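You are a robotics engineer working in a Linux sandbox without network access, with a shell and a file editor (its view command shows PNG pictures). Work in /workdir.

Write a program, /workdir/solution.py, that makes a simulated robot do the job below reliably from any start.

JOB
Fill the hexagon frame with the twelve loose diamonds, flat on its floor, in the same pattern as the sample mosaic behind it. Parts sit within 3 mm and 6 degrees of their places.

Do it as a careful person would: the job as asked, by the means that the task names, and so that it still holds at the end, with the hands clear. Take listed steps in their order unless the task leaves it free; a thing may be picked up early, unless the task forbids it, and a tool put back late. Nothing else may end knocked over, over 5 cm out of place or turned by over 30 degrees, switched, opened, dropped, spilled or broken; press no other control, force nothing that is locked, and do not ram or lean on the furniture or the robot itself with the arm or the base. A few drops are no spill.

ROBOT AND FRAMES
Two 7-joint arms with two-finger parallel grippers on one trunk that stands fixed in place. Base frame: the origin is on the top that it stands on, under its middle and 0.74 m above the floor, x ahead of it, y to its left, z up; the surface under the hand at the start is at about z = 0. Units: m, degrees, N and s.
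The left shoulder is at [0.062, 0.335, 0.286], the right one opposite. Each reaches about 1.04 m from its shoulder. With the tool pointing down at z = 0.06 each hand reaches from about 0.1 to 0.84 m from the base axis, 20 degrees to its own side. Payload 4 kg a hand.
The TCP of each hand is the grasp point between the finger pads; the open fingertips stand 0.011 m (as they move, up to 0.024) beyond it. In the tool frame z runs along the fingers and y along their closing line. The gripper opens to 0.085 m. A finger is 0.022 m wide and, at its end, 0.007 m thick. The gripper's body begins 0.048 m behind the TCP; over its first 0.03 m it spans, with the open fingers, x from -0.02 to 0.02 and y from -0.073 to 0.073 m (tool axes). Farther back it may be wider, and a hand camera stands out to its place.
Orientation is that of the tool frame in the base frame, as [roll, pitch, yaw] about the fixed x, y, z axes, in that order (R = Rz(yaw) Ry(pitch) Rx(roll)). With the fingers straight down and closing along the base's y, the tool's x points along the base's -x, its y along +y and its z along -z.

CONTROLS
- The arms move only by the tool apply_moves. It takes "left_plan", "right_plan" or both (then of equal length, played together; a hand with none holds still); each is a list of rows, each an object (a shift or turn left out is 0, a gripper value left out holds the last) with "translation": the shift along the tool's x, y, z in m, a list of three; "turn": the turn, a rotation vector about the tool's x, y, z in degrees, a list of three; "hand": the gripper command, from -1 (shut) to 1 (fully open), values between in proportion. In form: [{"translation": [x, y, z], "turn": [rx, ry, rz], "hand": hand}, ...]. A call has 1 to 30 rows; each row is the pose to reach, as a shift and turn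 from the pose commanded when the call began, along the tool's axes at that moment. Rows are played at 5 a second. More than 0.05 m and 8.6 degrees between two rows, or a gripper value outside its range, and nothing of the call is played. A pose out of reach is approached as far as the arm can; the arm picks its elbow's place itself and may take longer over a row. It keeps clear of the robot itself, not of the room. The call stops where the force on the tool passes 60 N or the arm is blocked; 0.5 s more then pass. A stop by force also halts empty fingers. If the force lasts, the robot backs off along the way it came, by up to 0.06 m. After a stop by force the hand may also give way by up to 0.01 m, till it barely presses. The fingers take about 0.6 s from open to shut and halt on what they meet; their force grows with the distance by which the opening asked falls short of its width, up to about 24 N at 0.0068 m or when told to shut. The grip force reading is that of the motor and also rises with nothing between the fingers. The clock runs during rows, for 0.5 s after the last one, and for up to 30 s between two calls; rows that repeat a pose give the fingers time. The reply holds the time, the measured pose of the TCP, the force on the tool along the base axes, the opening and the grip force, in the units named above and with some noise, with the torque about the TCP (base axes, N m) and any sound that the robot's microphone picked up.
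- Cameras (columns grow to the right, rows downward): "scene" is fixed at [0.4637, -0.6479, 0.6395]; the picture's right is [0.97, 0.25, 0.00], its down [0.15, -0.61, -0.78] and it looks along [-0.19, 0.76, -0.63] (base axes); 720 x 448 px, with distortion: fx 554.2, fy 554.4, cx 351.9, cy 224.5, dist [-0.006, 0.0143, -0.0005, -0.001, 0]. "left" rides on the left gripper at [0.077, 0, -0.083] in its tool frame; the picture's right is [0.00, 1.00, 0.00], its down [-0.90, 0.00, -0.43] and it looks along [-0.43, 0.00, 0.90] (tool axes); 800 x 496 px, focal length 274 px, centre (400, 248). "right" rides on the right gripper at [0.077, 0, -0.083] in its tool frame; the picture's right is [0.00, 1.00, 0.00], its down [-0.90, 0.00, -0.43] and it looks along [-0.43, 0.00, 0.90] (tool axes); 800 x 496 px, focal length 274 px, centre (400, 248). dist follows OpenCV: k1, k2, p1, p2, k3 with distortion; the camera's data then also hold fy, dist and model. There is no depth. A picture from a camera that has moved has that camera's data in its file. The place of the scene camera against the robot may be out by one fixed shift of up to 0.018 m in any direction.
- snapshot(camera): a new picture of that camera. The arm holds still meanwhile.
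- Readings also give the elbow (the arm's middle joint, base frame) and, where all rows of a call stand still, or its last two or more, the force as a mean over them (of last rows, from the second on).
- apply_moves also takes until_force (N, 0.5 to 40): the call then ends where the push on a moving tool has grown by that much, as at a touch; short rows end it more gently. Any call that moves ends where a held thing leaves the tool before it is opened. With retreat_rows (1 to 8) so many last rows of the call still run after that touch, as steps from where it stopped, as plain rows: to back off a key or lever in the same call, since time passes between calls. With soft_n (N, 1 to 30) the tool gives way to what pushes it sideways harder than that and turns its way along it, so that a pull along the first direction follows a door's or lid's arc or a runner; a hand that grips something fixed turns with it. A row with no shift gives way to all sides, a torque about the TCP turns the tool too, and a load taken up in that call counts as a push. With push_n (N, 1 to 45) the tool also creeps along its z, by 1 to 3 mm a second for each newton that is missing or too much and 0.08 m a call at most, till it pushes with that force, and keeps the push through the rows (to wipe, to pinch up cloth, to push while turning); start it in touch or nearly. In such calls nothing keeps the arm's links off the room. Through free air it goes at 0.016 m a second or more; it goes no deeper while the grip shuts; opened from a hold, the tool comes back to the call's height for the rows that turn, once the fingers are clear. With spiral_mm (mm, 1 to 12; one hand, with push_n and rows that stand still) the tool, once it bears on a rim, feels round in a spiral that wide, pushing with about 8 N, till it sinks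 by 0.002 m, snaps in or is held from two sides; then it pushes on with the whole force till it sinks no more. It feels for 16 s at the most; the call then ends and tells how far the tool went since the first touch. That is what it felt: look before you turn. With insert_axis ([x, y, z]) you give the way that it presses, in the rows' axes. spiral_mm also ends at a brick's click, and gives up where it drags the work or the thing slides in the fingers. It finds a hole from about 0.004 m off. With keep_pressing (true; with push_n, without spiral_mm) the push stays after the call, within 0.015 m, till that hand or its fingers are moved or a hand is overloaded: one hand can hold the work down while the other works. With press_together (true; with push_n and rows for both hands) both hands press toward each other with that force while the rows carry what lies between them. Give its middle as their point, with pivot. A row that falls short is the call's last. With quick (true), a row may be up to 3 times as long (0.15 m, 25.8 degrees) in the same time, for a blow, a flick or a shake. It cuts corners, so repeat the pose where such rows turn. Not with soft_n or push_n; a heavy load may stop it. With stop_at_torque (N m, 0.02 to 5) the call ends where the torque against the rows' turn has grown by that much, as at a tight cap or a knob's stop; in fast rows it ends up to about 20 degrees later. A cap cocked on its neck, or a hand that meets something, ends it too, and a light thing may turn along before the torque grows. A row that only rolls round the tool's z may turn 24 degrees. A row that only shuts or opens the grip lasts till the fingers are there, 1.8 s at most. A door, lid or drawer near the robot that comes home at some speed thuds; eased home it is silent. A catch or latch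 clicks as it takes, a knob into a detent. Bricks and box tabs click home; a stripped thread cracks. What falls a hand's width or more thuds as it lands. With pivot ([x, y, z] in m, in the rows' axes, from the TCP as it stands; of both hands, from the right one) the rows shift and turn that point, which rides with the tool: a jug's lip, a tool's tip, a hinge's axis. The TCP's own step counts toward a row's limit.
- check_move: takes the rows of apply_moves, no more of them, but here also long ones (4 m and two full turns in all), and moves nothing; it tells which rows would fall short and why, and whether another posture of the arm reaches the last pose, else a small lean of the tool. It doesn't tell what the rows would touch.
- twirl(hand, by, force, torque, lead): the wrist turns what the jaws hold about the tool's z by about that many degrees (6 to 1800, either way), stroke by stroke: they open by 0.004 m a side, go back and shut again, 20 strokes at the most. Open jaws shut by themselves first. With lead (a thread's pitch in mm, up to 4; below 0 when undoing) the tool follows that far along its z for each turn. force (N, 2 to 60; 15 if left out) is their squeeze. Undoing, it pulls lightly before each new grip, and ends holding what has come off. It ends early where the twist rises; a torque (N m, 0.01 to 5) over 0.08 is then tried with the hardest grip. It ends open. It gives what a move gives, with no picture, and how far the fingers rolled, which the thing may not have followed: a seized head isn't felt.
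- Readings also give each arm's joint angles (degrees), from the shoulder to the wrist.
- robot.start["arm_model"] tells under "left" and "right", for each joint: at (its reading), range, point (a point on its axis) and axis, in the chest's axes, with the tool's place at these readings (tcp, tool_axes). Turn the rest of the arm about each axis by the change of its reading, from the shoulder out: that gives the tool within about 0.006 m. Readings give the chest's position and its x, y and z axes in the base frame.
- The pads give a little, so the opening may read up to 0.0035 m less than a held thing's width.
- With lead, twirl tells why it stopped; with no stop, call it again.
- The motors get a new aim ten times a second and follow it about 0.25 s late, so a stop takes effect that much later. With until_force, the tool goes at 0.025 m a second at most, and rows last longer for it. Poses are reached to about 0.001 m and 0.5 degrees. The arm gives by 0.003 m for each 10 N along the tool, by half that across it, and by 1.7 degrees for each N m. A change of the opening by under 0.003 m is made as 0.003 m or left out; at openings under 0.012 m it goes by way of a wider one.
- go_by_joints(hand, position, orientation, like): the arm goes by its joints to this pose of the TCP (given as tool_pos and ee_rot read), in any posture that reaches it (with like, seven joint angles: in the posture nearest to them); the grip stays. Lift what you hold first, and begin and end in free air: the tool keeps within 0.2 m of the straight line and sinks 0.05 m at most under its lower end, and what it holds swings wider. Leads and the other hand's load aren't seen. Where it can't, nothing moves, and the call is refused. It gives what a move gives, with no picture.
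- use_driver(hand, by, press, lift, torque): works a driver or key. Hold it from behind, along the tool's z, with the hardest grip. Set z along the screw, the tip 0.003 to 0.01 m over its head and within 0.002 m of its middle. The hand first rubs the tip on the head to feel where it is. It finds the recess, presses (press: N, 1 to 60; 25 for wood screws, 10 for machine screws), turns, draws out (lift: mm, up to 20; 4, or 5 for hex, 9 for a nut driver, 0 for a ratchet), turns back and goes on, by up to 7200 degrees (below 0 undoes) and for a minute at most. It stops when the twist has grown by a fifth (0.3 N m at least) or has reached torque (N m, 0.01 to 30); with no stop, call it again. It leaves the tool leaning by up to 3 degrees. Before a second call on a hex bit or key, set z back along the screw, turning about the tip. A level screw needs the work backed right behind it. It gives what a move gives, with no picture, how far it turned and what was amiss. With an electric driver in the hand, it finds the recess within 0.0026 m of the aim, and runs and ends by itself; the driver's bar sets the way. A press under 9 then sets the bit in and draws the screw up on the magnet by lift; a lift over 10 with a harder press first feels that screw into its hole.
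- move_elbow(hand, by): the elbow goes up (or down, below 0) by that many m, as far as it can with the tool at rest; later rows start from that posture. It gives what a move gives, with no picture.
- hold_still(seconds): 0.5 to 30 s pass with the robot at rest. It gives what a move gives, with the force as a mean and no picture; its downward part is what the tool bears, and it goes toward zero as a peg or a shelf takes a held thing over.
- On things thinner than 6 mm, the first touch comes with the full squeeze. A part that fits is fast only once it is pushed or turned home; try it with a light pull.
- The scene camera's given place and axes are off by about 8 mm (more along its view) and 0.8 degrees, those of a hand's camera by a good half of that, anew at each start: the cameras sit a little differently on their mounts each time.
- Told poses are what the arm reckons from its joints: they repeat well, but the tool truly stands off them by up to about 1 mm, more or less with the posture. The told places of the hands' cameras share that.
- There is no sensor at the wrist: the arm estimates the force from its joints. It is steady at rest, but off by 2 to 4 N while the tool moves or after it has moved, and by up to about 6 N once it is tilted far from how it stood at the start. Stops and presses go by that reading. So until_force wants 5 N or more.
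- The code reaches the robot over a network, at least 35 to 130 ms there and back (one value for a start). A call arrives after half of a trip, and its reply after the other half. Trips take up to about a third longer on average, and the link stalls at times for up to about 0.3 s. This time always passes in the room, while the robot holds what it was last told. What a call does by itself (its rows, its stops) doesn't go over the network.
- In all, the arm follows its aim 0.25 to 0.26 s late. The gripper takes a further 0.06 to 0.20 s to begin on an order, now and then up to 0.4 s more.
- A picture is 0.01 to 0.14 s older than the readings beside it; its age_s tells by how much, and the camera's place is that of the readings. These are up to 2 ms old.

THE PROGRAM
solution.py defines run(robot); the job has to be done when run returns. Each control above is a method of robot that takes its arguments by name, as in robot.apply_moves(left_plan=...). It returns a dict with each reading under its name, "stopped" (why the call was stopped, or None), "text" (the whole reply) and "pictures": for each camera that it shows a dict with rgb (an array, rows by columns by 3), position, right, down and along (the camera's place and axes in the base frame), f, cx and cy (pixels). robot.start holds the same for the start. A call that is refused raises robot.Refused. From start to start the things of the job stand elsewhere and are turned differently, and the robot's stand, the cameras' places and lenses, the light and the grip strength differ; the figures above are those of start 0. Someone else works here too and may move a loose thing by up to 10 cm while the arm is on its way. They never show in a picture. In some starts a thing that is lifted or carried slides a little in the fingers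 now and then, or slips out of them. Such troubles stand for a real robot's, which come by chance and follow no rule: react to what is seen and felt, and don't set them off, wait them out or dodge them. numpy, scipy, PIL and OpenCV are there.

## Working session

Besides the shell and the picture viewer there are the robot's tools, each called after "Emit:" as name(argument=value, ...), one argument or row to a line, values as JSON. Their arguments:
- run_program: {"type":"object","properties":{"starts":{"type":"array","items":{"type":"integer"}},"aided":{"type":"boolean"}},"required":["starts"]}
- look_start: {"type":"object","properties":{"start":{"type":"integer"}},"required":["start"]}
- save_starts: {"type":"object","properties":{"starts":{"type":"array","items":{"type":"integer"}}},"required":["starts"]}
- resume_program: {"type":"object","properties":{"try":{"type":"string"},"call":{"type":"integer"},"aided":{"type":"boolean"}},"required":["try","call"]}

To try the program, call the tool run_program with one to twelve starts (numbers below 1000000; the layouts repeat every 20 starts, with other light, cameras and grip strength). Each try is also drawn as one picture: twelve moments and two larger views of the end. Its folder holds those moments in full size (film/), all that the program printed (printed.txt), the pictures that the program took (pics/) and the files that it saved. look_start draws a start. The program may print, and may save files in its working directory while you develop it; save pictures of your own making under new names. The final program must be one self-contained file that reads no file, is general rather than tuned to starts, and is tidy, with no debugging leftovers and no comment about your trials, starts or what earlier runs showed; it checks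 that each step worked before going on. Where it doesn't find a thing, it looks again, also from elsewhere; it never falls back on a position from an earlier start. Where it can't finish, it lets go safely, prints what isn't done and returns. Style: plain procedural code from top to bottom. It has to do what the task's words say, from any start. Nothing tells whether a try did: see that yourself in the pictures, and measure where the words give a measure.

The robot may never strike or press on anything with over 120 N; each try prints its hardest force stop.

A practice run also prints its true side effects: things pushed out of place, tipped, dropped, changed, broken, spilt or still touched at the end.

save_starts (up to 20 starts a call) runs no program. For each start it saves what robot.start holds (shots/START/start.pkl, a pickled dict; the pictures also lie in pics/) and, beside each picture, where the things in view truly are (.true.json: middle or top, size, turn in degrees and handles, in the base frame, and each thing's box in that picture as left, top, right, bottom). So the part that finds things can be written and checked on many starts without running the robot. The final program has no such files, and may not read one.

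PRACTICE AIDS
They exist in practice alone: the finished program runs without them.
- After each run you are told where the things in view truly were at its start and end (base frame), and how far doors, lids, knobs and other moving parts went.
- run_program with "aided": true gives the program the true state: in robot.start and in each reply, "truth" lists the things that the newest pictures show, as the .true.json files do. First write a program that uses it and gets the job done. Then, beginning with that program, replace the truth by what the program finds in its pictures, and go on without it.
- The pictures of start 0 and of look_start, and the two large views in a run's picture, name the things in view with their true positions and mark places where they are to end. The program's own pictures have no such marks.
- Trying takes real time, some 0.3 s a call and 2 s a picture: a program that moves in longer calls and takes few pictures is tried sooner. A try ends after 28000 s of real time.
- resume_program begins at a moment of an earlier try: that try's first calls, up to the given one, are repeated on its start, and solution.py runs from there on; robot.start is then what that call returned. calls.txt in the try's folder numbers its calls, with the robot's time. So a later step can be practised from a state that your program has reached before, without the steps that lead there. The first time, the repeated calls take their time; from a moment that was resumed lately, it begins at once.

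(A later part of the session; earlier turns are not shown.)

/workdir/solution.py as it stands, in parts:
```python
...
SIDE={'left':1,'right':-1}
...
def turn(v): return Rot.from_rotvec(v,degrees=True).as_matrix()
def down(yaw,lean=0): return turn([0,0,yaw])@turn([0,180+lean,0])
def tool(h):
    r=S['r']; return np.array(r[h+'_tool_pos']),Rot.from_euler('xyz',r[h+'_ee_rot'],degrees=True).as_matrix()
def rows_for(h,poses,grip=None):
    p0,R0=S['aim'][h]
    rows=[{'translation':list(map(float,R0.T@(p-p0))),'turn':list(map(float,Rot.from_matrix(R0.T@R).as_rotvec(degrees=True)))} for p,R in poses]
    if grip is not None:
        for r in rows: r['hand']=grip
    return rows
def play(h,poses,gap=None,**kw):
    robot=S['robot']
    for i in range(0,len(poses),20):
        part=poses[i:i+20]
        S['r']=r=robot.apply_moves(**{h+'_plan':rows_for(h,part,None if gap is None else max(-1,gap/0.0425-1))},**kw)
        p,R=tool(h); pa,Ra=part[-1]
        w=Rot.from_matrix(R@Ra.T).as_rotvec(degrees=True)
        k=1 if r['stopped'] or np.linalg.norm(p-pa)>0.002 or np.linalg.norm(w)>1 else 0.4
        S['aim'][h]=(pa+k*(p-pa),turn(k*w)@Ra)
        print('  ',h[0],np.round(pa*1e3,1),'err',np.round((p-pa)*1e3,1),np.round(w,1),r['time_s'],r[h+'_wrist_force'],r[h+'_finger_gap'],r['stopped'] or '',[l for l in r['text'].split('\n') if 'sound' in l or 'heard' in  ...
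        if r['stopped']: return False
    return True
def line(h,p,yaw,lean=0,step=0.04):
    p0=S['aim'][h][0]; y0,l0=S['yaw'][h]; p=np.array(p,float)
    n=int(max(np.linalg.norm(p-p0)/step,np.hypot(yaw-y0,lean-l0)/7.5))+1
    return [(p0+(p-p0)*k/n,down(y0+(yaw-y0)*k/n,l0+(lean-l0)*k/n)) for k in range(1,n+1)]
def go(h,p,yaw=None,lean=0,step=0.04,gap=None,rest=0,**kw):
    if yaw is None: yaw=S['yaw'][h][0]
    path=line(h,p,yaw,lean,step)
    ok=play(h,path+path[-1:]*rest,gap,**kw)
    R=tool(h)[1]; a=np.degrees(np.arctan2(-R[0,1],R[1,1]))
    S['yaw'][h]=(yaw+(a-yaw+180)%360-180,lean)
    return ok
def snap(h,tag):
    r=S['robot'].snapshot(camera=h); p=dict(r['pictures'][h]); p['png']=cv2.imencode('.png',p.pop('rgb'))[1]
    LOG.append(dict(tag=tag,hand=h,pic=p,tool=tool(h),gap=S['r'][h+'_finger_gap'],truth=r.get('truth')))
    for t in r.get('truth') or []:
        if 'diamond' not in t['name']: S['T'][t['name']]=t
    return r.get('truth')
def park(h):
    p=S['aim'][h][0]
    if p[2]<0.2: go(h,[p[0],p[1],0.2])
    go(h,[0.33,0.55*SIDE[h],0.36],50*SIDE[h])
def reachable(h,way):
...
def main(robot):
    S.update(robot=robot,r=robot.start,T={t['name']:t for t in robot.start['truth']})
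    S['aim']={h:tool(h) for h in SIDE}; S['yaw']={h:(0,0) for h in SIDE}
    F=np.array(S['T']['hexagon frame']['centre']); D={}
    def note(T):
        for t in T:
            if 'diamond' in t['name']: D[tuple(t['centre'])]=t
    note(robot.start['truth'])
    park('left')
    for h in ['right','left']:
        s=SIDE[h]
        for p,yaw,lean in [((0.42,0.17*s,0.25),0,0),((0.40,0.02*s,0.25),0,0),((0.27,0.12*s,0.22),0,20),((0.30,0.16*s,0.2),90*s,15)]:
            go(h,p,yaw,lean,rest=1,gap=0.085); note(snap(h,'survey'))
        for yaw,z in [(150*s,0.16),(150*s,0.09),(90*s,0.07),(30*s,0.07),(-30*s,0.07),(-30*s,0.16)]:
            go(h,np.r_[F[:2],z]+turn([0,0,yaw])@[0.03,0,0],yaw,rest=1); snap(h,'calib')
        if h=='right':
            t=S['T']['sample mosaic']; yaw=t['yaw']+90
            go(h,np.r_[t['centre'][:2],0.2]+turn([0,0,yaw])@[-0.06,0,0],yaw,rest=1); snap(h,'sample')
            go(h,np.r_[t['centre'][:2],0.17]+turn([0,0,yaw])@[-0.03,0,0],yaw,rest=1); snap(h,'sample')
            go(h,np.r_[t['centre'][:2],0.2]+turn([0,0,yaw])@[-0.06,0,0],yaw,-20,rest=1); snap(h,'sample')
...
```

Emit:
run_program(
  starts=[0,2,14,16],
  aided=true,
)

```text
start 0: the program crashed; ended at 42 s after 39 calls; force stops 0; side effects: none; picture: runs/005_start0/film.png
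truly, at the start (base frame, m): beige diamond middle [0.117, 0.172, 0.008], turned -91.0 degrees; beige diamond middle [0.288, -0.21, 0.008], turned -61.0 degrees; beige diamond middle [0.352, 0.324, 0.008], turned -89.0 degrees; beige diamond middle [0.265, 0.336, 0.008], turned -70.0 degrees; gold diamond middle [0.263, -0.099, 0.013], turned 85.0 degrees; gold diamond middle [0.363, -0.089, 0.013], turned -114.0 degrees; gold diamond middle [0.351, 0.247, 0.013], turned -103.0 degrees; gold diamond middle [0.368, -0.222, 0.013], turned -110.0 degrees; black diamond middle [0.431, 0.268, 0.017], turned -109.0 degrees; black diamond middle [0.178, -0.228, 0.017], turned -86.0 degrees; black diamond middle [0.123, -0.056, 0.017], turned -120.0 degrees; black diamond middle [0.286, 0.185, 0.017], turned -103.0 degrees; sample mosaic middle [0.503, -0.001, 0.068], turned -102.0 degrees; hexagon frame middle [0.285, 0.048, 0.011], turned -90.0 degrees; teal t-shirt middle [0.328, 0.662, 0.032], its own corners (two of the hem, then the upper outer ends) [[0.302, 0.634, 0.002], [0.313, 0.693, 0.001], [0.298, 0.752, 0.001], [0.372, 0.617, 0.001]], the middle of its top edge [0.343, 0.685, 0.061], 19% lying open; letter e block middle [0.285, -0.362, 0.015], turned -96.0 degrees
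truly, at the end (base frame, m): beige diamond middle [0.117, 0.172, 0.008], turned -91.0 degrees; beige diamond middle [0.288, -0.21, 0.008], turned -61.0 degrees; beige diamond middle [0.352, 0.324, 0.008], turned -89.0 degrees; beige diamond middle [0.265, 0.336, 0.008], turned -70.0 degrees; gold diamond middle [0.263, -0.099, 0.013], turned 85.0 degrees; gold diamond middle [0.363, -0.089, 0.013], turned -114.0 degrees; gold diamond middle [0.351, 0.247, 0.013], turned -103.0 degrees; gold diamond middle [0.368, -0.222, 0.013], turned -110.0 degrees; black diamond middle [0.431, 0.268, 0.017], turned -109.0 degrees; black diamond middle [0.178, -0.228, 0.017], turned -86.0 degrees; black diamond middle [0.123, -0.056, 0.017], turned -120.0 degrees; black diamond middle [0.286, 0.185, 0.017], turned -103.0 degrees; hexagon frame middle [0.285, 0.048, 0.011], turned -90.0 degrees; stamp holder middle [0.275, -0.572, 0.041], turned -90.0 degrees; sample mosaic middle [0.503, -0.001, 0.068], turned -102.0 degrees; stamp leaflet middle [0.534, -0.572, 0.133], turned -90.0 degrees
[-0.4  0.1 -0.4] [ 0.1 -0.3  0.2] 13.6 [-1.4, 1.8, 0.9] 0.0851  []
   r [259.  33.  90.] err [ 0.9 -0.8 -0.2] [-0.2  0.1  0.1] 14.9 [-1.5, 1.7, -0.2] 0.0851  []
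   r [285.  18.  70.] err [ 0.4 -0.  -0.1] [-0.1 -0.2 -0.1] 17.3 [-1.7, 0.3, -0.3] 0.0851  []
   r [311.  33.  70.] err [ 0.4 -0.4 -0.3] [-0.1 -0.2 -0.1] 19.9 [-0.4, 0.9, 0.4] 0.0851  []
   r [311.  63.  70.] err [ 0.1  0.  -0.3] [0.  0.1 0.1] 22.6 [-0.4, 1.0, 0.0] 0.0851  []
   r [311.  63. 160.] err [-0.5  0.   0.3] [ 0.   0.1 -0. ] 24.0 [-1.2, 2.2, -0.7] 0.0851  []
   r [444.3  11.5 200. ] err [-0.3 -1.   0.1] [ 0.2  0.2 -0.2] 26.1 [-0.8, 1.5, -0.2] 0.0851  []
   r [473.7   5.2 170. ] err [ 0.5 -0.  -0.1] [-0.2 -0.1 -0. ] 27.3 [-0.7, 0.2, -0.3] 0.0851  []
   r [444.3  11.5 200. ] err [-0.3  0.1  0.1] [-0.  -0.1 -0.1] 28.8 [-1.1, 1.8, 1.4] 0.0851  []
   r [ 330. -550.  360.] err [ 0.2 -1.  -0.5] [0.1 0.1 0.3] 32.6 [-0.4, 1.4, -0.2] 0.0851  []
   l [420. 170. 250.] err [-0.3  0.3 -1.3] [ 0.  -0.1  0. ] 35.5 [-0.8, -0.5, 1.8] 0.0851  []
   l [400.  20. 250.] err [ 0.1 -0.2 -0.7] [0.  0.  0.1] 37.1 [-0.6, 1.5, 1.4] 0.0851  []
   l [270. 120. 220.] err [0.6 0.1 0.5] [ 0.   0.2 -0. ] 39.0 [1.0, 0.3, -0.2] 0.0851  []
   l [300. 160. 200.] err [-11.7 -13.5   6.6] [ -1.9   0.6 -36.2] 41.4 [-2.9, 1.4, 2.6] 0.0851  []
   l [259.  63. 160.] err [28.  84.1 46.8] [-18.2  -4.4 -95. ] 42.3 [-0.9, -1.1, 2.0] 0.0851  []
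Traceback (most recent call last):
  File "solution.py", line 60, in run
    try: main(robot)
         ~~~~^^^^^^^
  File "solution.py", line 76, in main
    go(h,np.r_[F[:2],z]+turn([0,0,yaw])@[0.03,0,0],yaw,rest=1); snap(h,'calib')
    ~~^^^^^^^^^^^^^^^^^^^^^^^^^^^^^^^^^^^^^^^^^^^^^^^^^^^^^^^^
  File "solution.py", line 37, in go
    ok=play(h,path+path[-1:]*rest,gap,**kw)
  File "solution.py", line 22, in play
    S['r']=r=robot.apply_moves(**{h+'_plan':rows_for(h,part,None if gap is None else max(-1,gap/0.0425-1))},**kw)
             ~~~~~~~~~~~~~~~~~^^^^^^^^^^^^^^^^^^^^^^^^^^^^^^^^^^^^^^^^^^^^^^^^^^^^^^^^^^^^^^^^^^^^^^^^^^^^^^^^^^^
Refused: row 1 steps farther than a row can; nothing moved

start 2: the program crashed; ended at 43 s after 39 calls; force stops 0; side effects: none; picture: runs/005_start2/film.png
truly, at the start (base frame, m): beige diamond middle [0.17, 0.123, 0.008], turned -82.0 degrees; beige diamond middle [0.366, -0.269, 0.008], turned -59.0 degrees; beige diamond middle [0.301, 0.276, 0.008], turned -52.0 degrees; beige diamond middle [0.089, 0.171, 0.008], turned -86.0 degrees; gold diamond middle [0.412, -0.063, 0.013], turned -124.0 degrees; gold diamond middle [0.394, -0.164, 0.013], turned -109.0 degrees; gold diamond middle [0.359, 0.186, 0.013], turned -76.0 degrees; gold diamond middle [0.229, -0.285, 0.013], turned -97.0 degrees; black diamond middle [0.435, 0.163, 0.017], turned -76.0 degrees; black diamond middle [0.117, -0.112, 0.017], turned -61.0 degrees; black diamond middle [0.218, -0.133, 0.017], turned -110.0 degrees; black diamond middle [0.291, 0.142, 0.017], turned -100.0 degrees; sample mosaic middle [0.553, -0.015, 0.068], turned -102.0 degrees; hexagon frame middle [0.285, -0.002, 0.011], turned -90.0 degrees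; teal t-shirt middle [0.328, 0.612, 0.032], its own corners (two of the hem, then the upper outer ends) [[0.303, 0.584, 0.002], [0.313, 0.643, 0.001], [0.298, 0.702, 0.001], [0.372, 0.567, 0.001]], the middle of its top edge [0.343, 0.635, 0.061], 19% lying open
truly, at the end (base frame, m): beige diamond middle [0.17, 0.123, 0.008], turned -82.0 degrees; beige diamond middle [0.366, -0.269, 0.008], turned -59.0 degrees; beige diamond middle [0.301, 0.276, 0.008], turned -52.0 degrees; beige diamond middle [0.089, 0.171, 0.008], turned -86.0 degrees; gold diamond middle [0.412, -0.063, 0.013], turned -124.0 degrees; gold diamond middle [0.394, -0.164, 0.013], turned -109.0 degrees; gold diamond middle [0.359, 0.186, 0.013], turned -76.0 degrees; gold diamond middle [0.229, -0.285, 0.013], turned -97.0 degrees; black diamond middle [0.435, 0.163, 0.017], turned -76.0 degrees; black diamond middle [0.117, -0.112, 0.017], turned -61.0 degrees; black diamond middle [0.218, -0.133, 0.017], turned -110.0 degrees; black diamond middle [0.291, 0.142, 0.017], turned -100.0 degrees; hexagon frame middle [0.285, -0.002, 0.011], turned -90.0 degrees; stamp holder middle [0.275, -0.622, 0.041], turned -90.0 degrees; stamp leaflet middle [0.534, -0.622, 0.133], turned -90.0 degrees; end stop middle [0.36, -0.447, 0.021], turned -90.0 degrees
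  0.3 -1. ] [-0.3 -0.2  0.3] 13.5 [0.2, -1.8, 1.0] 0.0851  []
   r [259. -17.  90.] err [ 0.1 -0.1  0.1] [ 0.  -0.  -0.1] 14.8 [-0.1, -1.8, -0.5] 0.0851  []
   r [285. -32.  70.] err [ 0.2 -0.5 -0.2] [ 0.1 -0.  -0.1] 17.4 [0.6, 0.5, 1.0] 0.0851  []
   r [311. -17.  70.] err [0.2 0.1 0.3] [ 0.1 -0.  -0. ] 20.0 [-0.6, -1.6, 0.2] 0.0851  []
   r [311.  13.  70.] err [-0.3 -0.4  0.1] [-0.2 -0.1 -0.1] 22.6 [0.9, -0.6, -0.4] 0.0851  []
   r [311.  13. 160.] err [-0.6  0.7  0.1] [-0.1  0.2 -0.1] 24.0 [-0.8, -1.6, -0.5] 0.0851  []
   r [494.3  -2.5 200. ] err [ 0.6  0.3 -0.5] [ 0.2  0.1 -0.1] 26.2 [-0.8, -0.5, 0.3] 0.0851  []
   r [523.7  -8.8 170. ] err [ 0.2 -0.3  0.2] [ 0.2  0.1 -0. ] 27.4 [0.8, -1.5, -2.4] 0.0851  []
   r [494.3  -2.5 200. ] err [0.6 0.1 0.4] [-0.2 -0.2  0.2] 28.8 [-0.1, -1.7, -0.6] 0.0851  []
   r [ 330. -550.  360.] err [0.1 1.3 0.7] [-0.1 -0.1  0.2] 33.2 [0.0, -1.0, 0.3] 0.0851  []
   l [420. 170. 250.] err [-0.3 -0.6 -0.7] [-0.  -0.1 -0.2] 36.2 [-0.8, 0.9, 0.8] 0.0851  []
   l [400.  20. 250.] err [ 0.  -0.2 -0.7] [-0.  -0.1 -0.1] 37.8 [-0.7, 1.3, 0.4] 0.0851  []
   l [270. 120. 220.] err [ 0.1 -0.4  1. ] [-0.1  0.2  0. ] 39.6 [-0.5, 0.5, 0.3] 0.0851  []
   l [300. 160. 200.] err [-12.7 -14.    7.9] [ -1.9   0.5 -36.5] 42.1 [1.1, 1.1, 1.0] 0.0851  []
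   l [259.  13. 160.] err [ 28.3 132.8  47. ] [-18.6  -4.1 -95.3] 42.9 [0.9, 0.8, 0.5] 0.0851  []
Traceback (most recent call last):
  File "solution.py", line 60, in run
    try: main(robot)
         ~~~~^^^^^^^
  File "solution.py", line 76, in main
    go(h,np.r_[F[:2],z]+turn([0,0,yaw])@[0.03,0,0],yaw,rest=1); snap(h,'calib')
    ~~^^^^^^^^^^^^^^^^^^^^^^^^^^^^^^^^^^^^^^^^^^^^^^^^^^^^^^^^
  File "solution.py", line 37, in go
    ok=play(h,path+path[-1:]*rest,gap,**kw)
  File "solution.py", line 22, in play
    S['r']=r=robot.apply_moves(**{h+'_plan':rows_for(h,part,None if gap is None else max(-1,gap/0.0425-1))},**kw)
             ~~~~~~~~~~~~~~~~~^^^^^^^^^^^^^^^^^^^^^^^^^^^^^^^^^^^^^^^^^^^^^^^^^^^^^^^^^^^^^^^^^^^^^^^^^^^^^^^^^^^
Refused: row 1 steps farther than a row can; nothing moved

start 14: the program crashed; ended at 44 s after 39 calls; force stops 0; side effects: none; picture: runs/005_start14/film.png
truly, at the start (base frame, m): beige diamond middle [0.104, 0.076, 0.008], turned 40.0 degrees; beige diamond middle [0.34, -0.215, 0.008], turned -69.0 degrees; beige diamond middle [0.278, 0.188, 0.008], turned -86.0 degrees; beige diamond middle [0.19, 0.287, 0.008], turned -86.0 degrees; gold diamond middle [0.334, -0.086, 0.013], turned 12.0 degrees; gold diamond middle [0.458, -0.047, 0.013], turned -111.0 degrees; gold diamond middle [0.438, 0.207, 0.013], turned 60.0 degrees; gold diamond middle [0.419, -0.221, 0.013], turned -122.0 degrees; black diamond middle [0.433, 0.297, 0.017], turned -77.0 degrees; black diamond middle [0.19, -0.058, 0.017], turned -65.0 degrees; black diamond middle [0.256, -0.139, 0.017], turned -104.0 degrees; black diamond middle [0.345, 0.202, 0.017], turned -92.0 degrees; hexagon frame middle [0.335, 0.048, 0.011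], turned -90.0 degrees; sample mosaic middle [0.6, -0.028, 0.068], turned -117.0 degrees; teal t-shirt middle [0.378, 0.662, 0.032], its own corners (two of the hem, then the upper outer ends) [[0.352, 0.634, 0.002], [0.363, 0.693, 0.001], [0.348, 0.752, 0.001], [0.422, 0.617, 0.001]], the middle of its top edge [0.393, 0.685, 0.061], 19% lying open
truly, at the end (base frame, m): beige diamond middle [0.104, 0.076, 0.008], turned 40.0 degrees; beige diamond middle [0.34, -0.215, 0.008], turned -69.0 degrees; beige diamond middle [0.278, 0.188, 0.008], turned -86.0 degrees; beige diamond middle [0.19, 0.287, 0.008], turned -86.0 degrees; gold diamond middle [0.334, -0.086, 0.013], turned 12.0 degrees; gold diamond middle [0.458, -0.047, 0.013], turned -111.0 degrees; gold diamond middle [0.438, 0.207, 0.013], turned 60.0 degrees; gold diamond middle [0.419, -0.221, 0.013], turned -122.0 degrees; black diamond middle [0.433, 0.297, 0.017], turned -77.0 degrees; black diamond middle [0.19, -0.058, 0.017], turned -65.0 degrees; black diamond middle [0.256, -0.139, 0.017], turned -104.0 degrees; black diamond middle [0.345, 0.202, 0.017], turned -92.0 degrees; hexagon frame middle [0.335, 0.048, 0.011], turned -90.0 degrees; stamp holder middle [0.325, -0.572, 0.041], turned -90.0 degrees; letter t block middle [0.345, -0.427, 0.015], turned 82.0 degrees; letter s block middle [0.275, -0.432, 0.015], turned 5.0 degrees
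 160.] err [ 0.2  0.4 -0.5] [-0. -0.  0.] 14.0 [-0.6, -1.9, -1.0] 0.0853  []
   r [309.  33.  90.] err [ 0.6 -0.7 -0.4] [0.1 0.  0. ] 15.2 [-1.2, -3.0, 1.1] 0.0853  []
   r [335.  18.  70.] err [ 0.  -0.  -0.1] [-0.2 -0.1 -0.1] 17.9 [-3.1, -2.6, -1.0] 0.0853  []
   r [361.  33.  70.] err [-0.3 -0.2  0.5] [-0.1 -0.2 -0.1] 20.6 [-3.2, -1.8, 1.1] 0.0853  []
   r [361.  63.  70.] err [0.2 0.4 0. ] [ 0.   0.4 -0.2] 23.3 [-0.4, -2.7, 0.2] 0.0853  []
   r [361.  63. 160.] err [ 0.4 -0.6  0.2] [0.2 0.1 0.1] 24.8 [-2.0, -1.9, -1.8] 0.0853  []
   r [546.5  -0.8 200. ] err [-0.5 -0.3  0.2] [0.  0.  0.3] 27.2 [-1.6, -1.9, -0.3] 0.0853  []
   r [573.3 -14.4 170. ] err [-0.5 -0.2 -0.4] [ 0.  0. -0.] 28.5 [-1.9, -1.6, 0.1] 0.0853  []
   r [546.5  -0.8 200. ] err [0.3 0.5 0.7] [ 0.  0. -0.] 30.0 [-1.2, -1.1, -2.0] 0.0853  []
   r [ 330. -550.  360.] err [-1.6  0.7  0. ] [-0.1 -0.2  0. ] 34.0 [-2.5, -0.4, 0.4] 0.0853  []
   l [420. 170. 250.] err [-1.4 -0.6 -1.4] [ 0.2  0.4 -0.1] 37.0 [0.2, 0.5, 1.8] 0.0853  []
   l [400.  20. 250.] err [0.4 0.1 0.1] [-0.1 -0.3  0.1] 38.6 [0.2, 0.2, 1.6] 0.0853  []
   l [270. 120. 220.] err [0.2 0.5 0.3] [-0.3 -0.2  0. ] 40.5 [0.5, 0.4, 0.2] 0.0853  []
   l [300. 160. 200.] err [-11.9 -13.6   7. ] [ -2.2   0.3 -36.5] 43.0 [1.3, -0.8, 1.0] 0.0853  []
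   l [309.  63. 160.] err [-21.   83.3  47.1] [-18.8  -4.4 -95.3] 43.9 [1.1, -0.7, 1.1] 0.0853  []
Traceback (most recent call last):
  File "solution.py", line 60, in run
    try: main(robot)
         ~~~~^^^^^^^
  File "solution.py", line 76, in main
    go(h,np.r_[F[:2],z]+turn([0,0,yaw])@[0.03,0,0],yaw,rest=1); snap(h,'calib')
    ~~^^^^^^^^^^^^^^^^^^^^^^^^^^^^^^^^^^^^^^^^^^^^^^^^^^^^^^^^
  File "solution.py", line 37, in go
    ok=play(h,path+path[-1:]*rest,gap,**kw)
  File "solution.py", line 22, in play
    S['r']=r=robot.apply_moves(**{h+'_plan':rows_for(h,part,None if gap is None else max(-1,gap/0.0425-1))},**kw)
             ~~~~~~~~~~~~~~~~~^^^^^^^^^^^^^^^^^^^^^^^^^^^^^^^^^^^^^^^^^^^^^^^^^^^^^^^^^^^^^^^^^^^^^^^^^^^^^^^^^^^
Refused: row 1 steps farther than a row can; nothing moved

start 16: the program crashed; ended at 44 s after 39 calls; force stops 0; side effects: none; picture: runs/005_start16/film.png
truly, at the start (base frame, m): beige diamond middle [0.139, 0.168, 0.008], turned -53.0 degrees; beige diamond middle [0.368, -0.103, 0.008], turned -66.0 degrees; beige diamond middle [0.272, 0.352, 0.008], turned -102.0 degrees; beige diamond middle [0.183, 0.329, 0.008], turned -80.0 degrees; gold diamond middle [0.189, -0.066, 0.013], turned -98.0 degrees; gold diamond middle [0.299, -0.05, 0.013], turned -102.0 degrees; gold diamond middle [0.362, 0.231, 0.013], turned 90.0 degrees; gold diamond middle [0.443, -0.114, 0.013], turned -76.0 degrees; black diamond middle [0.378, 0.312, 0.017], turned -88.0 degrees; black diamond middle [0.126, -0.03, 0.017], turned -114.0 degrees; black diamond middle [0.113, 0.078, 0.017], turned -87.0 degrees; black diamond middle [0.281, 0.24, 0.017], turned -106.0 degrees; sample mosaic middle [0.522, 0.113,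 0.068], turned -115.0 degrees; hexagon frame middle [0.285, 0.098, 0.011], turned -90.0 degrees; teal t-shirt middle [0.328, 0.712, 0.032], its own corners (two of the hem, then the upper outer ends) [[0.302, 0.684, 0.002], [0.313, 0.743, 0.001], [0.298, 0.802, 0.001], [0.372, 0.667, 0.001]], the middle of its top edge [0.343, 0.735, 0.061], 19% lying open; letter e block middle [0.285, -0.312, 0.015], turned -96.0 degrees
truly, at the end (base frame, m): beige diamond middle [0.139, 0.168, 0.008], turned -53.0 degrees; beige diamond middle [0.368, -0.103, 0.008], turned -66.0 degrees; beige diamond middle [0.272, 0.352, 0.008], turned -102.0 degrees; beige diamond middle [0.183, 0.329, 0.008], turned -80.0 degrees; gold diamond middle [0.189, -0.066, 0.013], turned -98.0 degrees; gold diamond middle [0.299, -0.05, 0.013], turned -102.0 degrees; gold diamond middle [0.362, 0.231, 0.013], turned 90.0 degrees; gold diamond middle [0.443, -0.114, 0.013], turned -76.0 degrees; black diamond middle [0.378, 0.312, 0.017], turned -88.0 degrees; black diamond middle [0.126, -0.03, 0.017], turned -114.0 degrees; black diamond middle [0.113, 0.078, 0.017], turned -87.0 degrees; black diamond middle [0.281, 0.24, 0.017], turned -106.0 degrees; hexagon frame middle [0.285, 0.098, 0.011], turned -90.0 degrees; sample mosaic middle [0.522, 0.113, 0.068], turned -115.0 degrees; stamp holder middle [0.275, -0.522, 0.041], turned -90.0 degrees; stamp leaflet middle [0.534, -0.522, 0.133], turned -90.0 degrees
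[-0.   0.4 -0.4] [-0.1 -0.1  0.2] 14.1 [0.4, -0.5, -0.4] 0.0852  []
   r [259.  83.  90.] err [ 0.4 -0.5 -0.1] [-0.  -0.  -0.2] 15.3 [1.7, 1.5, -0.5] 0.0852  []
   r [285.  68.  70.] err [-0.6 -0.4  0.2] [ 0.  -0.1  0.1] 18.0 [-1.3, 0.4, -0.5] 0.0852  []
   r [311.  83.  70.] err [-0.3  0.  -0.4] [-0.2  0.1 -0.1] 20.4 [-0.1, 1.9, 0.1] 0.0852  []
   r [311. 113.  70.] err [0.2 0.1 0. ] [ 0.2 -0.1 -0.1] 23.0 [1.4, 0.0, -0.5] 0.0852  []
   r [311. 113. 160.] err [-0.5  0.1  0.6] [-0.2  0.1  0.2] 24.4 [1.9, 1.0, 1.7] 0.0852  []
   r [467.6 138.4 200. ] err [ 0.2 -0.1 -0.7] [-0.   0.1 -0.1] 26.9 [0.2, -1.2, 0.2] 0.0852  []
   r [494.8 125.7 170. ] err [-0.3  0.2 -0.9] [-0.   0.1  0. ] 28.1 [-0.1, 0.1, 0.7] 0.0852  []
   r [467.6 138.4 200. ] err [ 0.3 -0.4  0. ] [ 0.  -0.1 -0.1] 29.5 [0.5, 0.2, -1.0] 0.0852  []
   r [ 330. -550.  360.] err [ 0.8 -0.4 -0.2] [ 0.1 -0.   0.2] 34.0 [1.7, 0.3, 0.9] 0.0852  []
   l [420. 170. 250.] err [ 0.  -0.1 -0.5] [ 0.1  0.2 -0. ] 36.9 [-0.2, 0.5, 0.0] 0.0852  []
   l [400.  20. 250.] err [-0.7 -0.3 -0.4] [ 0.1 -0.  -0.1] 38.7 [1.2, -1.0, -1.1] 0.0852  []
   l [270. 120. 220.] err [0.1 0.1 0.2] [-0.1 -0.1 -0.1] 40.5 [-0.6, 0.7, -2.1] 0.0852  []
   l [300. 160. 200.] err [-12.2 -13.4   7.3] [ -2.1   0.3 -36.1] 43.0 [0.2, 1.0, -0.8] 0.0852  []
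   l [259. 113. 160.] err [28.5 34.6 46.2] [-18.6  -4.4 -94.9] 43.8 [0.5, 0.7, -1.0] 0.0852  []
Traceback (most recent call last):
  File "solution.py", line 60, in run
    try: main(robot)
         ~~~~^^^^^^^
  File "solution.py", line 76, in main
    go(h,np.r_[F[:2],z]+turn([0,0,yaw])@[0.03,0,0],yaw,rest=1); snap(h,'calib')
    ~~^^^^^^^^^^^^^^^^^^^^^^^^^^^^^^^^^^^^^^^^^^^^^^^^^^^^^^^^
  File "solution.py", line 37, in go
    ok=play(h,path+path[-1:]*rest,gap,**kw)
  File "solution.py", line 22, in play
    S['r']=r=robot.apply_moves(**{h+'_plan':rows_for(h,part,None if gap is None else max(-1,gap/0.0425-1))},**kw)
             ~~~~~~~~~~~~~~~~~^^^^^^^^^^^^^^^^^^^^^^^^^^^^^^^^^^^^^^^^^^^^^^^^^^^^^^^^^^^^^^^^^^^^^^^^^^^^^^^^^^^
Refused: row 1 steps farther than a row can; nothing moved
```

```bash
cd /workdir; ls runs; cat runs/005_start0/printed.txt | head -30; tail -8 runs/005_start0/calls.txt | cut -c1-300; python3 - <<'E'
import pickle
for s in range(20):
    S=pickle.load(open(f'shots/{s}/start.pkl','rb'))
    print(s,S['left_tool_pos'],S['left_joint angles'],S['right_tool_pos'],S['right_joint angles'])
E
```

```text
002_start0
003_start0
004_start1
005_start0
005_start14
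005_start16
005_start2
   l [330. 550. 360.] err [-0.6 -0.3  0.6] [-0.2 -0.2 -0.2] 2.0 [-0.6, -0.8, 0.9] 0.0851  []
   r [ 420. -170.  250.] err [-0.4 -0.7  0.4] [ 0.1  0.  -0. ] 3.8 [-2.5, 3.1, -1.0] 0.0851  []
   r [400. -20. 250.] err [-0.5  0.3 -1. ] [-0.1  0.  -0. ] 5.4 [-1.0, 1.0, 0.1] 0.0851  []
   r [ 270. -120.  220.] err [0.1 0.2 0.4] [0.  0.1 0. ] 7.2 [-0.8, 1.4, -1.3] 0.0851  []
   r [ 300. -160.  200.] err [ 0.7 -0.3  0. ] [0.1 0.2 0.1] 10.7 [-2.2, 2.2, 0.0] 0.0851  []
   r [259.  33. 160.] err [-0.4  0.1 -0.4] [ 0.1 -0.3  0.2] 13.6 [-1.4, 1.8, 0.9] 0.0851  []
   r [259.  33.  90.] err [ 0.9 -0.8 -0.2] [-0.2  0.1  0.1] 14.9 [-1.5, 1.7, -0.2] 0.0851  []
   r [285.  18.  70.] err [ 0.4 -0.  -0.1] [-0.1 -0.2 -0.1] 17.3 [-1.7, 0.3, -0.3] 0.0851  []
   r [311.  33.  70.] err [ 0.4 -0.4 -0.3] [-0.1 -0.2 -0.1] 19.9 [-0.4, 0.9, 0.4] 0.0851  []
   r [311.  63.  70.] err [ 0.1  0.  -0.3] [0.  0.1 0.1] 22.6 [-0.4, 1.0, 0.0] 0.0851  []
   r [311.  63. 160.] err [-0.5  0.   0.3] [ 0.   0.1 -0. ] 24.0 [-1.2, 2.2, -0.7] 0.0851  []
   r [444.3  11.5 200. ] err [-0.3 -1.   0.1] [ 0.2  0.2 -0.2] 26.1 [-0.8, 1.5, -0.2] 0.0851  []
   r [473.7   5.2 170. ] err [ 0.5 -0.  -0.1] [-0.2 -0.1 -0. ] 27.3 [-0.7, 0.2, -0.3] 0.0851  []
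   r [444.3  11.5 200. ] err [-0.3  0.1  0.1] [-0.  -0.1 -0.1] 28.8 [-1.1, 1.8, 1.4] 0.0851  []
   r [ 330. -550.  360.] err [ 0.2 -1.  -0.5] [0.1 0.1 0.3] 32.6 [-0.4, 1.4, -0.2] 0.0851  []
   l [420. 170. 250.] err [-0.3  0.3 -1.3] [ 0.  -0.1  0. ] 35.5 [-0.8, -0.5, 1.8] 0.0851  []
   l [400.  20. 250.] err [ 0.1 -0.2 -0.7] [0.  0.  0.1] 37.1 [-0.6, 1.5, 1.4] 0.0851  []
   l [270. 120. 220.] err [0.6 0.1 0.5] [ 0.   0.2 -0. ] 39.0 [1.0, 0.3, -0.2] 0.0851  []
   l [300. 160. 200.] err [-11.7 -13.5   6.6] [ -1.9   0.6 -36.2] 41.4 [-2.9, 1.4, 2.6] 0.0851  []
   l [259.  63. 160.] err [28.  84.1 46.8] [-18.2  -4.4 -95. ] 42.3 [-0.9, -1.1, 2.0] 0.0851  []
Traceback (most recent call last):
  File "solution.py", line 60, in run
    try: main(robot)
         ~~~~^^^^^^^
  File "solution.py", line 76, in main
    go(h,np.r_[F[:2],z]+turn([0,0,yaw])@[0.03,0,0],yaw,rest=1); snap(h,'calib')
31 37.1 s apply_moves
32 37.2 s snapshot
33 39.0 s apply_moves
34 39.0 s snapshot
35 41.4 s apply_moves
36 41.5 s snapshot
37 42.3 s apply_moves
38 42.3 s snapshot
0 [0.4909, 0.4705, 0.2704] [18.1, 28.3, 56.8, 87.9, -24.0, 76.9, -138.9] [0.3763, -0.0002, 0.2568] [43.7, 22.7, -3.3, 87.4, 1.4, 69.9, 132.7]
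1 [0.5405, 0.4097, 0.2798] [27.6, 36.7, 67.4, 79.9, -33.5, 85.0, -141.8] [0.4562, -0.0544, 0.2466] [21.9, 28.0, -20.0, 82.9, 9.7, 70.8, 137.1]
2 [0.4817, 0.5173, 0.3433] [9.0, 25.7, 54.0, 75.7, -20.6, 88.5, -137.4] [0.3758, -0.0081, 0.3442] [45.3, 19.2, -0.1, 76.1, 0.0, 84.7, 134.6]
3 [0.4964, 0.3467, 0.2479] [39.3, 30.2, 64.8, 93.9, -28.3, 74.1, -149.6] [0.4474, -0.1063, 0.2917] [8.1, 23.3, -32.4, 84.0, 12.6, 76.4, 138.6]
4 [0.4513, 0.3014, 0.3487] [-43.3, 24.3, -71.2, 84.9, 23.0, 87.0, 152.7] [0.3733, -0.0449, 0.3264] [34.1, 16.2, -11.0, 84.1, 3.2, 79.9, 134.8]
5 [0.4982, 0.4323, 0.2991] [20.0, 24.6, 50.7, 84.6, -19.1, 79.8, -148.5] [0.3753, 0.0027, 0.2465] [46.1, 23.3, -0.3, 88.4, 0.1, 68.3, 133.5]
6 [0.4997, 0.5463, 0.2701] [-2.0, 29.4, 40.0, 80.0, -18.9, 77.4, -137.5] [0.3762, -0.0049, 0.2854] [43.7, 21.1, -2.8, 84.4, 1.1, 74.5, 133.4]
7 [0.4651, 0.2815, 0.3285] [-34.5, 23.7, -61.4, 85.5, 20.9, 83.1, 152.7] [0.4517, -0.0846, 0.2791] [12.4, 25.3, -29.9, 82.8, 12.7, 75.2, 136.9]
8 [0.4379, 0.3223, 0.2412] [-45.9, 27.3, -67.2, 102.3, 27.0, 68.6, 150.6] [0.3756, -0.0237, 0.2837] [41.2, 19.3, -3.9, 87.3, 1.3, 73.3, 134.8]
9 [0.412, 0.2045, 0.3049] [-5.1, 11.9, -30.1, 95.4, 6.2, 74.3, 153.9] [0.5122, -0.182, 0.2426] [-10.4, 33.3, -47.1, 84.3, 24.8, 73.2, 140.8]
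10 [0.4201, 0.3458, 0.3346] [117.8, -40.0, 75.4, 95.4, 38.7, 95.1, 137.4] [0.4522, -0.0833, 0.3042] [17.1, 23.6, -22.9, 79.2, 9.1, 79.1, 140.0]
11 [0.389, 0.2454, 0.3051] [-46.6, 29.5, -91.1, 99.8, 29.9, 82.1, 130.6] [0.4528, -0.0783, 0.3066] [17.7, 23.8, -22.8, 78.4, 9.1, 79.5, 139.6]
12 [0.3819, 0.3871, 0.328] [-129.9, -39.8, -68.9, 98.5, -37.0, 96.5, -118.3] [0.3763, 0.009, 0.3153] [46.1, 21.4, -1.1, 78.3, 0.3, 80.3, 132.8]
13 [0.5195, 0.5866, 0.2421] [-9.8, 34.7, 34.8, 75.2, -19.5, 76.0, -135.7] [0.3721, 0.0539, 0.287] [51.5, 26.4, 1.4, 75.7, -0.6, 77.8, 129.8]
14 [0.4463, 0.4404, 0.3393] [32.9, 20.5, 69.8, 87.8, -19.3, 85.0, -142.6] [0.374, 0.0401, 0.28] [49.7, 25.4, 0.4, 78.7, -0.2, 75.9, 130.6]
15 [0.4425, 0.5596, 0.3067] [-9.9, 20.4, 30.7, 83.9, -10.5, 78.6, -138.9] [0.4504, 0.0911, 0.2853] [49.1, 38.2, 4.6, 55.8, -2.9, 86.2, 134.8]
16 [0.408, 0.5404, 0.2895] [-6.9, 15.5, 31.9, 93.6, -8.5, 73.2, -139.6] [0.3767, 0.0047, 0.2571] [46.0, 22.9, -0.7, 86.9, 0.4, 70.0, 133.4]
17 [0.5196, 0.4608, 0.2405] [7.5, 28.6, 36.8, 86.2, -17.6, 71.1, -148.3] [0.4511, -0.0893, 0.2637] [12.3, 25.5, -29.0, 85.4, 12.7, 72.4, 137.2]
18 [0.504, 0.3729, 0.3469] [28.1, 22.9, 52.3, 78.1, -17.9, 87.6, -157.3] [0.3757, -0.0026, 0.299] [45.7, 20.7, -0.3, 82.3, 0.1, 77.0, 134.1]
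19 [0.5225, 0.2598, 0.262] [-16.0, 28.7, -38.7, 83.8, 18.2, 73.8, 155.6] [0.4348, -0.1483, 0.3329] [-4.4, 19.5, -42.8, 83.5, 13.3, 82.2, 141.5]
```

```bash
cd /workdir; python3 - <<'E'
s=open('solution.py').read()
a=s.index('def rows_for'); b=s.index('def snap')
s=s[:a]+'''def rows_for(h,poses,grip=None):
    p0,R0=S['aim'][h]; rows=[]; last=np.zeros(3)
    for p,R in poses:
        v=Rot.from_matrix(R0.T@R).as_rotvec(degrees=True); n=np.linalg.norm(v)
        if n>1: v=min((v,v*(1-360/n)),key=lambda u:np.linalg.norm(u-last))
        last=v; rows.append({'translation':(R0.T@(p-p0)).tolist(),'turn':v.tolist()})
        if grip is not None: rows[-1]['hand']=grip
    return rows
def play(h,poses,gap=None,**kw):
    robot=S['robot']
    for i in range(0,len(poses),22):
        part=poses[i:i+22]
        S['r']=r=robot.apply_moves(**{h+'_plan':rows_for(h,part,None if gap is None else max(-1,gap/0.0425-1))},**kw)
        p,R=tool(h); pa,Ra=part[-1]
        w=Rot.from_matrix(R@Ra.T).as_rotvec(degrees=True)
        miss=r['stopped'] or np.linalg.norm(p-pa)>0.003 or np.linalg.norm(w)>1.5
        k=1 if miss else 0.4
        S['aim'][h]=(pa+k*(p-pa),turn(k*w)@Ra)
        R=S['aim'][h][1]; a=np.degrees(np.arctan2(-R[0,1],R[1,1])); S['yaw'][h]+=(a-S['yaw'][h]+180)%360-180
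        print('  ',h[0],np.round(pa*1e3,1),'err',np.round((p-pa)*1e3,1),np.round(w,1),r['time_s'],r[h+'_wrist_force'],r[h+'_finger_gap'],np.round(r[h+'_joint angles']).astype(int),[l for l in r['text'].split('\\n') if not l.startswith(('left_','right_','time_s','chest','left joints','right joints'))])
        if miss: return False
    return True
def line(h,p,yaw,lean=0,step=0.04):
    p0,R0=S['aim'][h]; y0=S['yaw'][h]; p=np.array(p,float)
    A=turn([0,0,-y0])@R0; w=Rot.from_matrix(down(0,lean)@A.T).as_rotvec(degrees=True)
    n=int(max(np.linalg.norm(p-p0)/step,(abs(yaw-y0)+np.linalg.norm(w))/7.5))+1
    return [(p0+(p-p0)*k/n,turn([0,0,y0+(yaw-y0)*k/n])@turn(w*k/n)@A) for k in range(1,n+1)]
def go(h,p,yaw=None,lean=0,step=0.04,gap=None,rest=0,**kw):
    path=line(h,p,S['yaw'][h] if yaw is None else yaw,lean,step)
    return play(h,path+path[-1:]*rest,gap,**kw)
def reset(h):
    s=SIDE[h]; p=np.array([0.33,0.5*s,0.38]); yaw=90*s
    t=time.time()
    S['r']=r=S['robot'].go_by_joints(hand=h,position=p.tolist(),orientation=Rot.from_matrix(down(yaw)).as_euler('xyz',degrees=True).tolist(),like=[-32,10,0,85,0,85,122])
    print('reset',h,r['time_s'],r[h+'_tool_pos'],r[h+'_ee_rot'],r[h+'_joint angles'],r['stopped'],time.time()-t)
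    S['aim'][h]=tool(h); S['yaw'][h]=yaw
'''+s[b:]
s=s.replace("    go(h,[0.33,0.55*SIDE[h],0.36],50*SIDE[h])","    go(h,[0.33,0.5*SIDE[h],0.38],90*SIDE[h]); reset(h)")
s=s.replace("S['yaw'][h][0]","S['yaw'][h]").replace("S['yaw']={h:(0,0) for h in SIDE}","S['yaw']={h:0 for h in SIDE}")
s=s.replace("    park('left')\n","    p=tool('left')[0]; go('left',[0.38,p[1],0.38]); reset('left')\n")
s=s.replace("((0.42,0.17*s,0.25),0,0)","((0.42,0.17*s,0.25),0,0)")
open('solution.py','w').write(s)
E
```

```text
(no output)
```

Emit:
run_program(
  starts=[10,14],
  aided=true,
)

```text
start 10: the program crashed; ended at 306 s after 271 calls; force stops 0; side effects: none; picture: runs/006_start10/film.png
truly, at the start (base frame, m): beige diamond middle [0.127, 0.081, 0.008], turned -48.0 degrees; beige diamond middle [0.17, -0.217, 0.008], turned -110.0 degrees; beige diamond middle [0.286, 0.264, 0.008], turned -65.0 degrees; beige diamond middle [0.15, 0.246, 0.008], turned -75.0 degrees; gold diamond middle [0.231, -0.149, 0.013], turned -83.0 degrees; gold diamond middle [0.325, -0.157, 0.013], turned -48.0 degrees; gold diamond middle [0.433, 0.15, 0.013], turned -154.0 degrees; gold diamond middle [0.386, -0.264, 0.013], turned -70.0 degrees; black diamond middle [0.387, 0.227, 0.017], turned -111.0 degrees; black diamond middle [0.147, -0.132, 0.017], turned -113.0 degrees; black diamond middle [0.135, -0.033, 0.017], turned -132.0 degrees; black diamond middle [0.272, 0.142, 0.017], turned -96.0 degrees; sample mosaic middle [0.548, -0.024, 0.068], turned -61.0 degrees; hexagon frame middle [0.285, -0.002, 0.011], turned -90.0 degrees; teal t-shirt middle [0.328, 0.612, 0.032], its own corners (two of the hem, then the upper outer ends) [[0.303, 0.584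, 0.002], [0.313, 0.643, 0.001], [0.298, 0.702, 0.001], [0.372, 0.567, 0.001]], the middle of its top edge [0.343, 0.635, 0.061], 19% lying open
truly, at the end (base frame, m): 
0.1 -27.7  89.8] err [-0.8  0.  -0.2] [ 0.2  0.1 -0.1] 284.7 [0.2, -1.2, 1.1] 0.0288 [ 27  43 -50 109  43  50  51] []
   l [270.1 -27.7  58.8] err [0.2 0.  1.7] [ 0.1 -0.  -0.1] 288.7 [-0.2, 0.5, 5.8] 0.0288 [ 29  45 -47 110  46  46  48] []
DEPTH black -0.3000000000000069
   l [270.2 -27.7  59.5] err [ 0.2  0.  -0.4] [ 0.2  0.1 -0.1] 290.7 [-0.1, -0.6, 1.6] 0.0348 [ 29  45 -47 110  46  46  48] []
   l [270.1 -27.7 100. ] err [-0.1  0.   0. ] [-0.  -0.1 -0. ] 291.9 [0.1, -1.2, -0.4] 0.0348 [ 26  41 -51 108  42  51  52] []
   l [328.3  23.  100. ] err [-0.2  0.5 -0.3] [-0.  -0.1 -0. ] 293.1 [-0.6, -1.2, 0.3] 0.0852 [ 15  41 -52 110  42  50  62] []
check left [54.0, 54.0, 54.0, 54.0, 54.0, 30, 30] every row is in reach
PICK black [0.272 0.142] left 54.0 30
   l [295.5 174.4 100. ] err [-0.8 -0.1 -0.6] [-0.2 -0.2  0.1] 295.0 [-1.2, -1.2, 1.0] 0.048 [ -5  27 -50 132  37  35  53] []
   l [272. 142.  70.] err [-0.3  0.8 -0.4] [-0.1 -0.1  0.1] 296.3 [-0.4, -0.4, 0.5] 0.048 [ 10  30 -42 134  43  30  39] []
   l [272.  142.   50.8] err [-0.4 -0.5  0.4] [-0.   0.1 -0. ] 297.5 [0.5, -1.0, 0.1] 0.048 [ 14  33 -37 135  48  26  35] []
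   l [272.  142.   50.8] err [ 0.4 -0.6  0.2] [-0.1  0.1  0. ] 299.1 [-0.6, -1.4, 3.1] 0.0288 [ 14  33 -37 135  48  26  35] []
   l [272.  142.  100.8] err [-0.1  0.  -0.1] [-0.1  0.1  0.1] 300.9 [-0.5, -0.1, -0.9] 0.0 [  3  27 -49 132  36  36  46] ['stopped in row 4 (left hand): the held thing left the tool; the commanded pose is now the measured one']
   l [240.5  23.7 100.8] err [-0.2 -0.  -0.5] [ 0.2  0.2 -0.2] 302.8 [-0.5, -1.1, 0.2] 0.0 [ 23  36 -52 119  40  45  50] []
LOST
   l [240.4  23.7 120. ] err [-0.2 -0.1  0.7] [ 0.2 -0.1 -0.1] 304.1 [-0.6, -2.1, -0.2] 0.0852 [ 21  34 -54 118  38  48  52] []
check left [18.0, 18.0, 18.0, 18.0, 18.0, 30, 30] every row is in reach
PICK black [ 0.135 -0.033] left 18.0 30
   l [173.  -20.6 100. ] err [-0.  -0.2  0.2] [-0.1 -0.   0.1] 305.8 [0.6, -0.9, 0.9] 0.0485 [ 35  38 -53 117  42  47  48] []
Traceback (most recent call last):
  File "solution.py", line 67, in run
    try: main(robot)
         ~~~~^^^^^^^
  File "solution.py", line 115, in main
    t=min([t for t in T if t['name']==d['name']],key=lambda t:np.hypot(*(t['centre'][:2]-q)))
ValueError: min() iterable argument is empty

start 14: the program ran to its end; ended at 343 s after 309 calls; force stops 0; side effects: none; picture: runs/006_start14/film.png
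truly, at the start (base frame, m): beige diamond middle [0.104, 0.076, 0.008], turned 40.0 degrees; beige diamond middle [0.34, -0.215, 0.008], turned -69.0 degrees; beige diamond middle [0.278, 0.188, 0.008], turned -86.0 degrees; beige diamond middle [0.19, 0.287, 0.008], turned -86.0 degrees; gold diamond middle [0.334, -0.086, 0.013], turned 12.0 degrees; gold diamond middle [0.458, -0.047, 0.013], turned -111.0 degrees; gold diamond middle [0.438, 0.207, 0.013], turned 60.0 degrees; gold diamond middle [0.419, -0.221, 0.013], turned -122.0 degrees; black diamond middle [0.433, 0.297, 0.017], turned -77.0 degrees; black diamond middle [0.19, -0.058, 0.017], turned -65.0 degrees; black diamond middle [0.256, -0.139, 0.017], turned -104.0 degrees; black diamond middle [0.345, 0.202, 0.017], turned -92.0 degrees; hexagon frame middle [0.335, 0.048, 0.011], turned -90.0 degrees; sample mosaic middle [0.6, -0.028, 0.068], turned -117.0 degrees; teal t-shirt middle [0.378, 0.662, 0.032], its own corners (two of the hem, then the upper outer ends) [[0.352, 0.634, 0.002], [0.363, 0.693, 0.001], [0.348, 0.752, 0.001], [0.422, 0.617, 0.001]], the middle of its top edge [0.393, 0.685, 0.061], 19% lying open
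truly, at the end (base frame, m): beige diamond middle [0.38, 0.074, 0.018], turned 120.0 degrees; beige diamond middle [0.32, 0.074, 0.018], turned -60.0 degrees; beige diamond middle [0.29, 0.022, 0.018], turned -60.0 degrees; beige diamond middle [0.349, 0.023, 0.018], turned -60.0 degrees; gold diamond middle [0.336, -0.003, 0.023], turned 0.0 degrees; gold diamond middle [0.306, 0.048, 0.023], turned 180.0 degrees; gold diamond middle [0.365, 0.047, 0.023], turned 0.0 degrees; gold diamond middle [0.336, 0.1, 0.023], turned -180.0 degrees; black diamond middle [0.38, 0.022, 0.027], turned -120.0 degrees; black diamond middle [0.32, 0.023, 0.027], turned -120.0 degrees; black diamond middle [0.35, 0.074, 0.027], turned -120.0 degrees; black diamond middle [0.29, 0.074, 0.027], turned -120.0 degrees; hexagon frame middle [0.335, 0.048, 0.011], turned -90.0 degrees; sample mosaic middle [0.6, -0.028, 0.068], turned -117.0 degrees; stamp holder middle [0.325, -0.572, 0.041], turned -90.0 degrees; letter t block middle [0.345, -0.427, 0.015], turned 82.0 degrees
0.2  0.4] [-0.2 -0.2  0.1] 309.9 [0.2, -0.1, 0.5] 0.0289 [  8  31 -21 130  28  23  70] []
   l [345.  202.  100.8] err [ 0.  -0.6 -0.2] [0.  0.2 0.1] 311.4 [0.6, -0.5, 0.7] 0.0289 [  1  24 -29 127  21  34  76] []
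   l [290.5  73.7 100.8] err [-0.2 -0.  -0.3] [-0.   0.1 -0.2] 313.2 [0.5, 0.1, 1.3] 0.0289 [ 21  29 -36 121  27  38  74] []
   l [290.5  73.7  89.8] err [-0.1  0.2 -0.3] [-0.   0.  -0.1] 314.3 [0.2, -1.2, 1.8] 0.0289 [ 22  30 -35 122  29  36  73] []
   l [290.5  73.7  58.8] err [ 1.  -0.3  2.2] [-0.1 -0.  -0.2] 318.1 [0.3, 0.5, 6.9] 0.0289 [ 25  34 -30 124  33  31  70] []
DEPTH black 0.19999999999999357
   l [290.9  73.6  59.7] err [ 0.  -0.2 -0.9] [ 0.1  0.  -0. ] 320.0 [0.5, 0.5, 1.2] 0.0348 [ 26  34 -30 124  33  31  69] []
   l [290.5  73.7 100. ] err [ 0.  -0.5 -0.3] [-0.  0. -0.] 321.3 [-0.2, -0.1, 1.5] 0.0348 [ 21  29 -36 121  28  38  74] []
   l [378.3  73.  100. ] err [-0.3  0.2 -0.5] [-0.   0.   0.3] 322.7 [1.9, -0.4, 1.4] 0.0853 [ 14  35 -36 110  29  44  84] []
check left [73.0, 73.0, 73.0, 73.0, 73.0, 30, 30] every row is in reach
PICK black [0.433 0.297] left 73.0 30
   l [444.7 335.3 100. ] err [0.1 0.7 0.1] [-0.1  0.   0.1] 325.1 [0.8, -0.6, 1.4] 0.0481 [-20  30 -26 114  20  40  88] []
   l [433. 297.  70.] err [-0.5  0.2 -0.2] [0.  0.1 0. ] 326.2 [0.6, -0.7, 2.0] 0.0481 [-12  33 -23 118  23  34  80] []
   l [433.  297.   50.8] err [ 0.   0.4 -0.2] [-0.  0.  0.] 327.4 [0.2, 0.3, 1.6] 0.0481 [-11  35 -22 119  25  30  78] []
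   l [433.  297.   50.8] err [-0.1  0.4 -0.3] [-0.  0.  0.] 329.2 [0.1, 0.3, 1.6] 0.0289 [-11  35 -22 119  25  30  78] []
   l [433.  297.  100.8] err [-0.4 -0.3  0.8] [-0.  0.  0.] 330.7 [0.3, -0.9, 1.0] 0.0289 [-14  29 -26 116  20  39  82] []
   l [379.5  22.3 100.8] err [-0.2 -0.4 -0.5] [ 0.1 -0.2  0.1] 333.5 [-0.1, 0.3, 3.4] 0.0289 [ 21  38 -35 103  29  48  80] []
   l [379.5  22.3  89.8] err [ 0.1  0.  -0.2] [ 0.1 -0.2  0.1] 334.6 [1.7, -0.8, 1.1] 0.0289 [ 22  39 -34 104  30  46  79] []
   l [379.5  22.3  58.8] err [0.6 0.2 1.7] [ 0.  -0.2  0.2] 338.5 [0.0, 0.7, 6.8] 0.0289 [ 23  42 -32 105  32  42  77] []
DEPTH black -0.3000000000000069
   l [379.8  22.4  59.5] err [ 0.1  0.  -1. ] [ 0.2 -0.1  0. ] 340.1 [0.5, -0.2, 1.8] 0.0348 [ 23  42 -32 105  32  42  77] []
   l [379.5  22.3 100. ] err [ 0.5 -0.4 -0.3] [-0.1  0.3  0. ] 341.4 [0.8, -0.4, 0.2] 0.0348 [ 20  39 -35 103  29  48  80] []
   l [378.3  73.  100. ] err [-0.  -0.1 -0.6] [-0.1  0.2 -0.2] 343.1 [1.0, -0.7, 0.7] 0.0853 [ 14  35 -36 110  29  44  84] []
```

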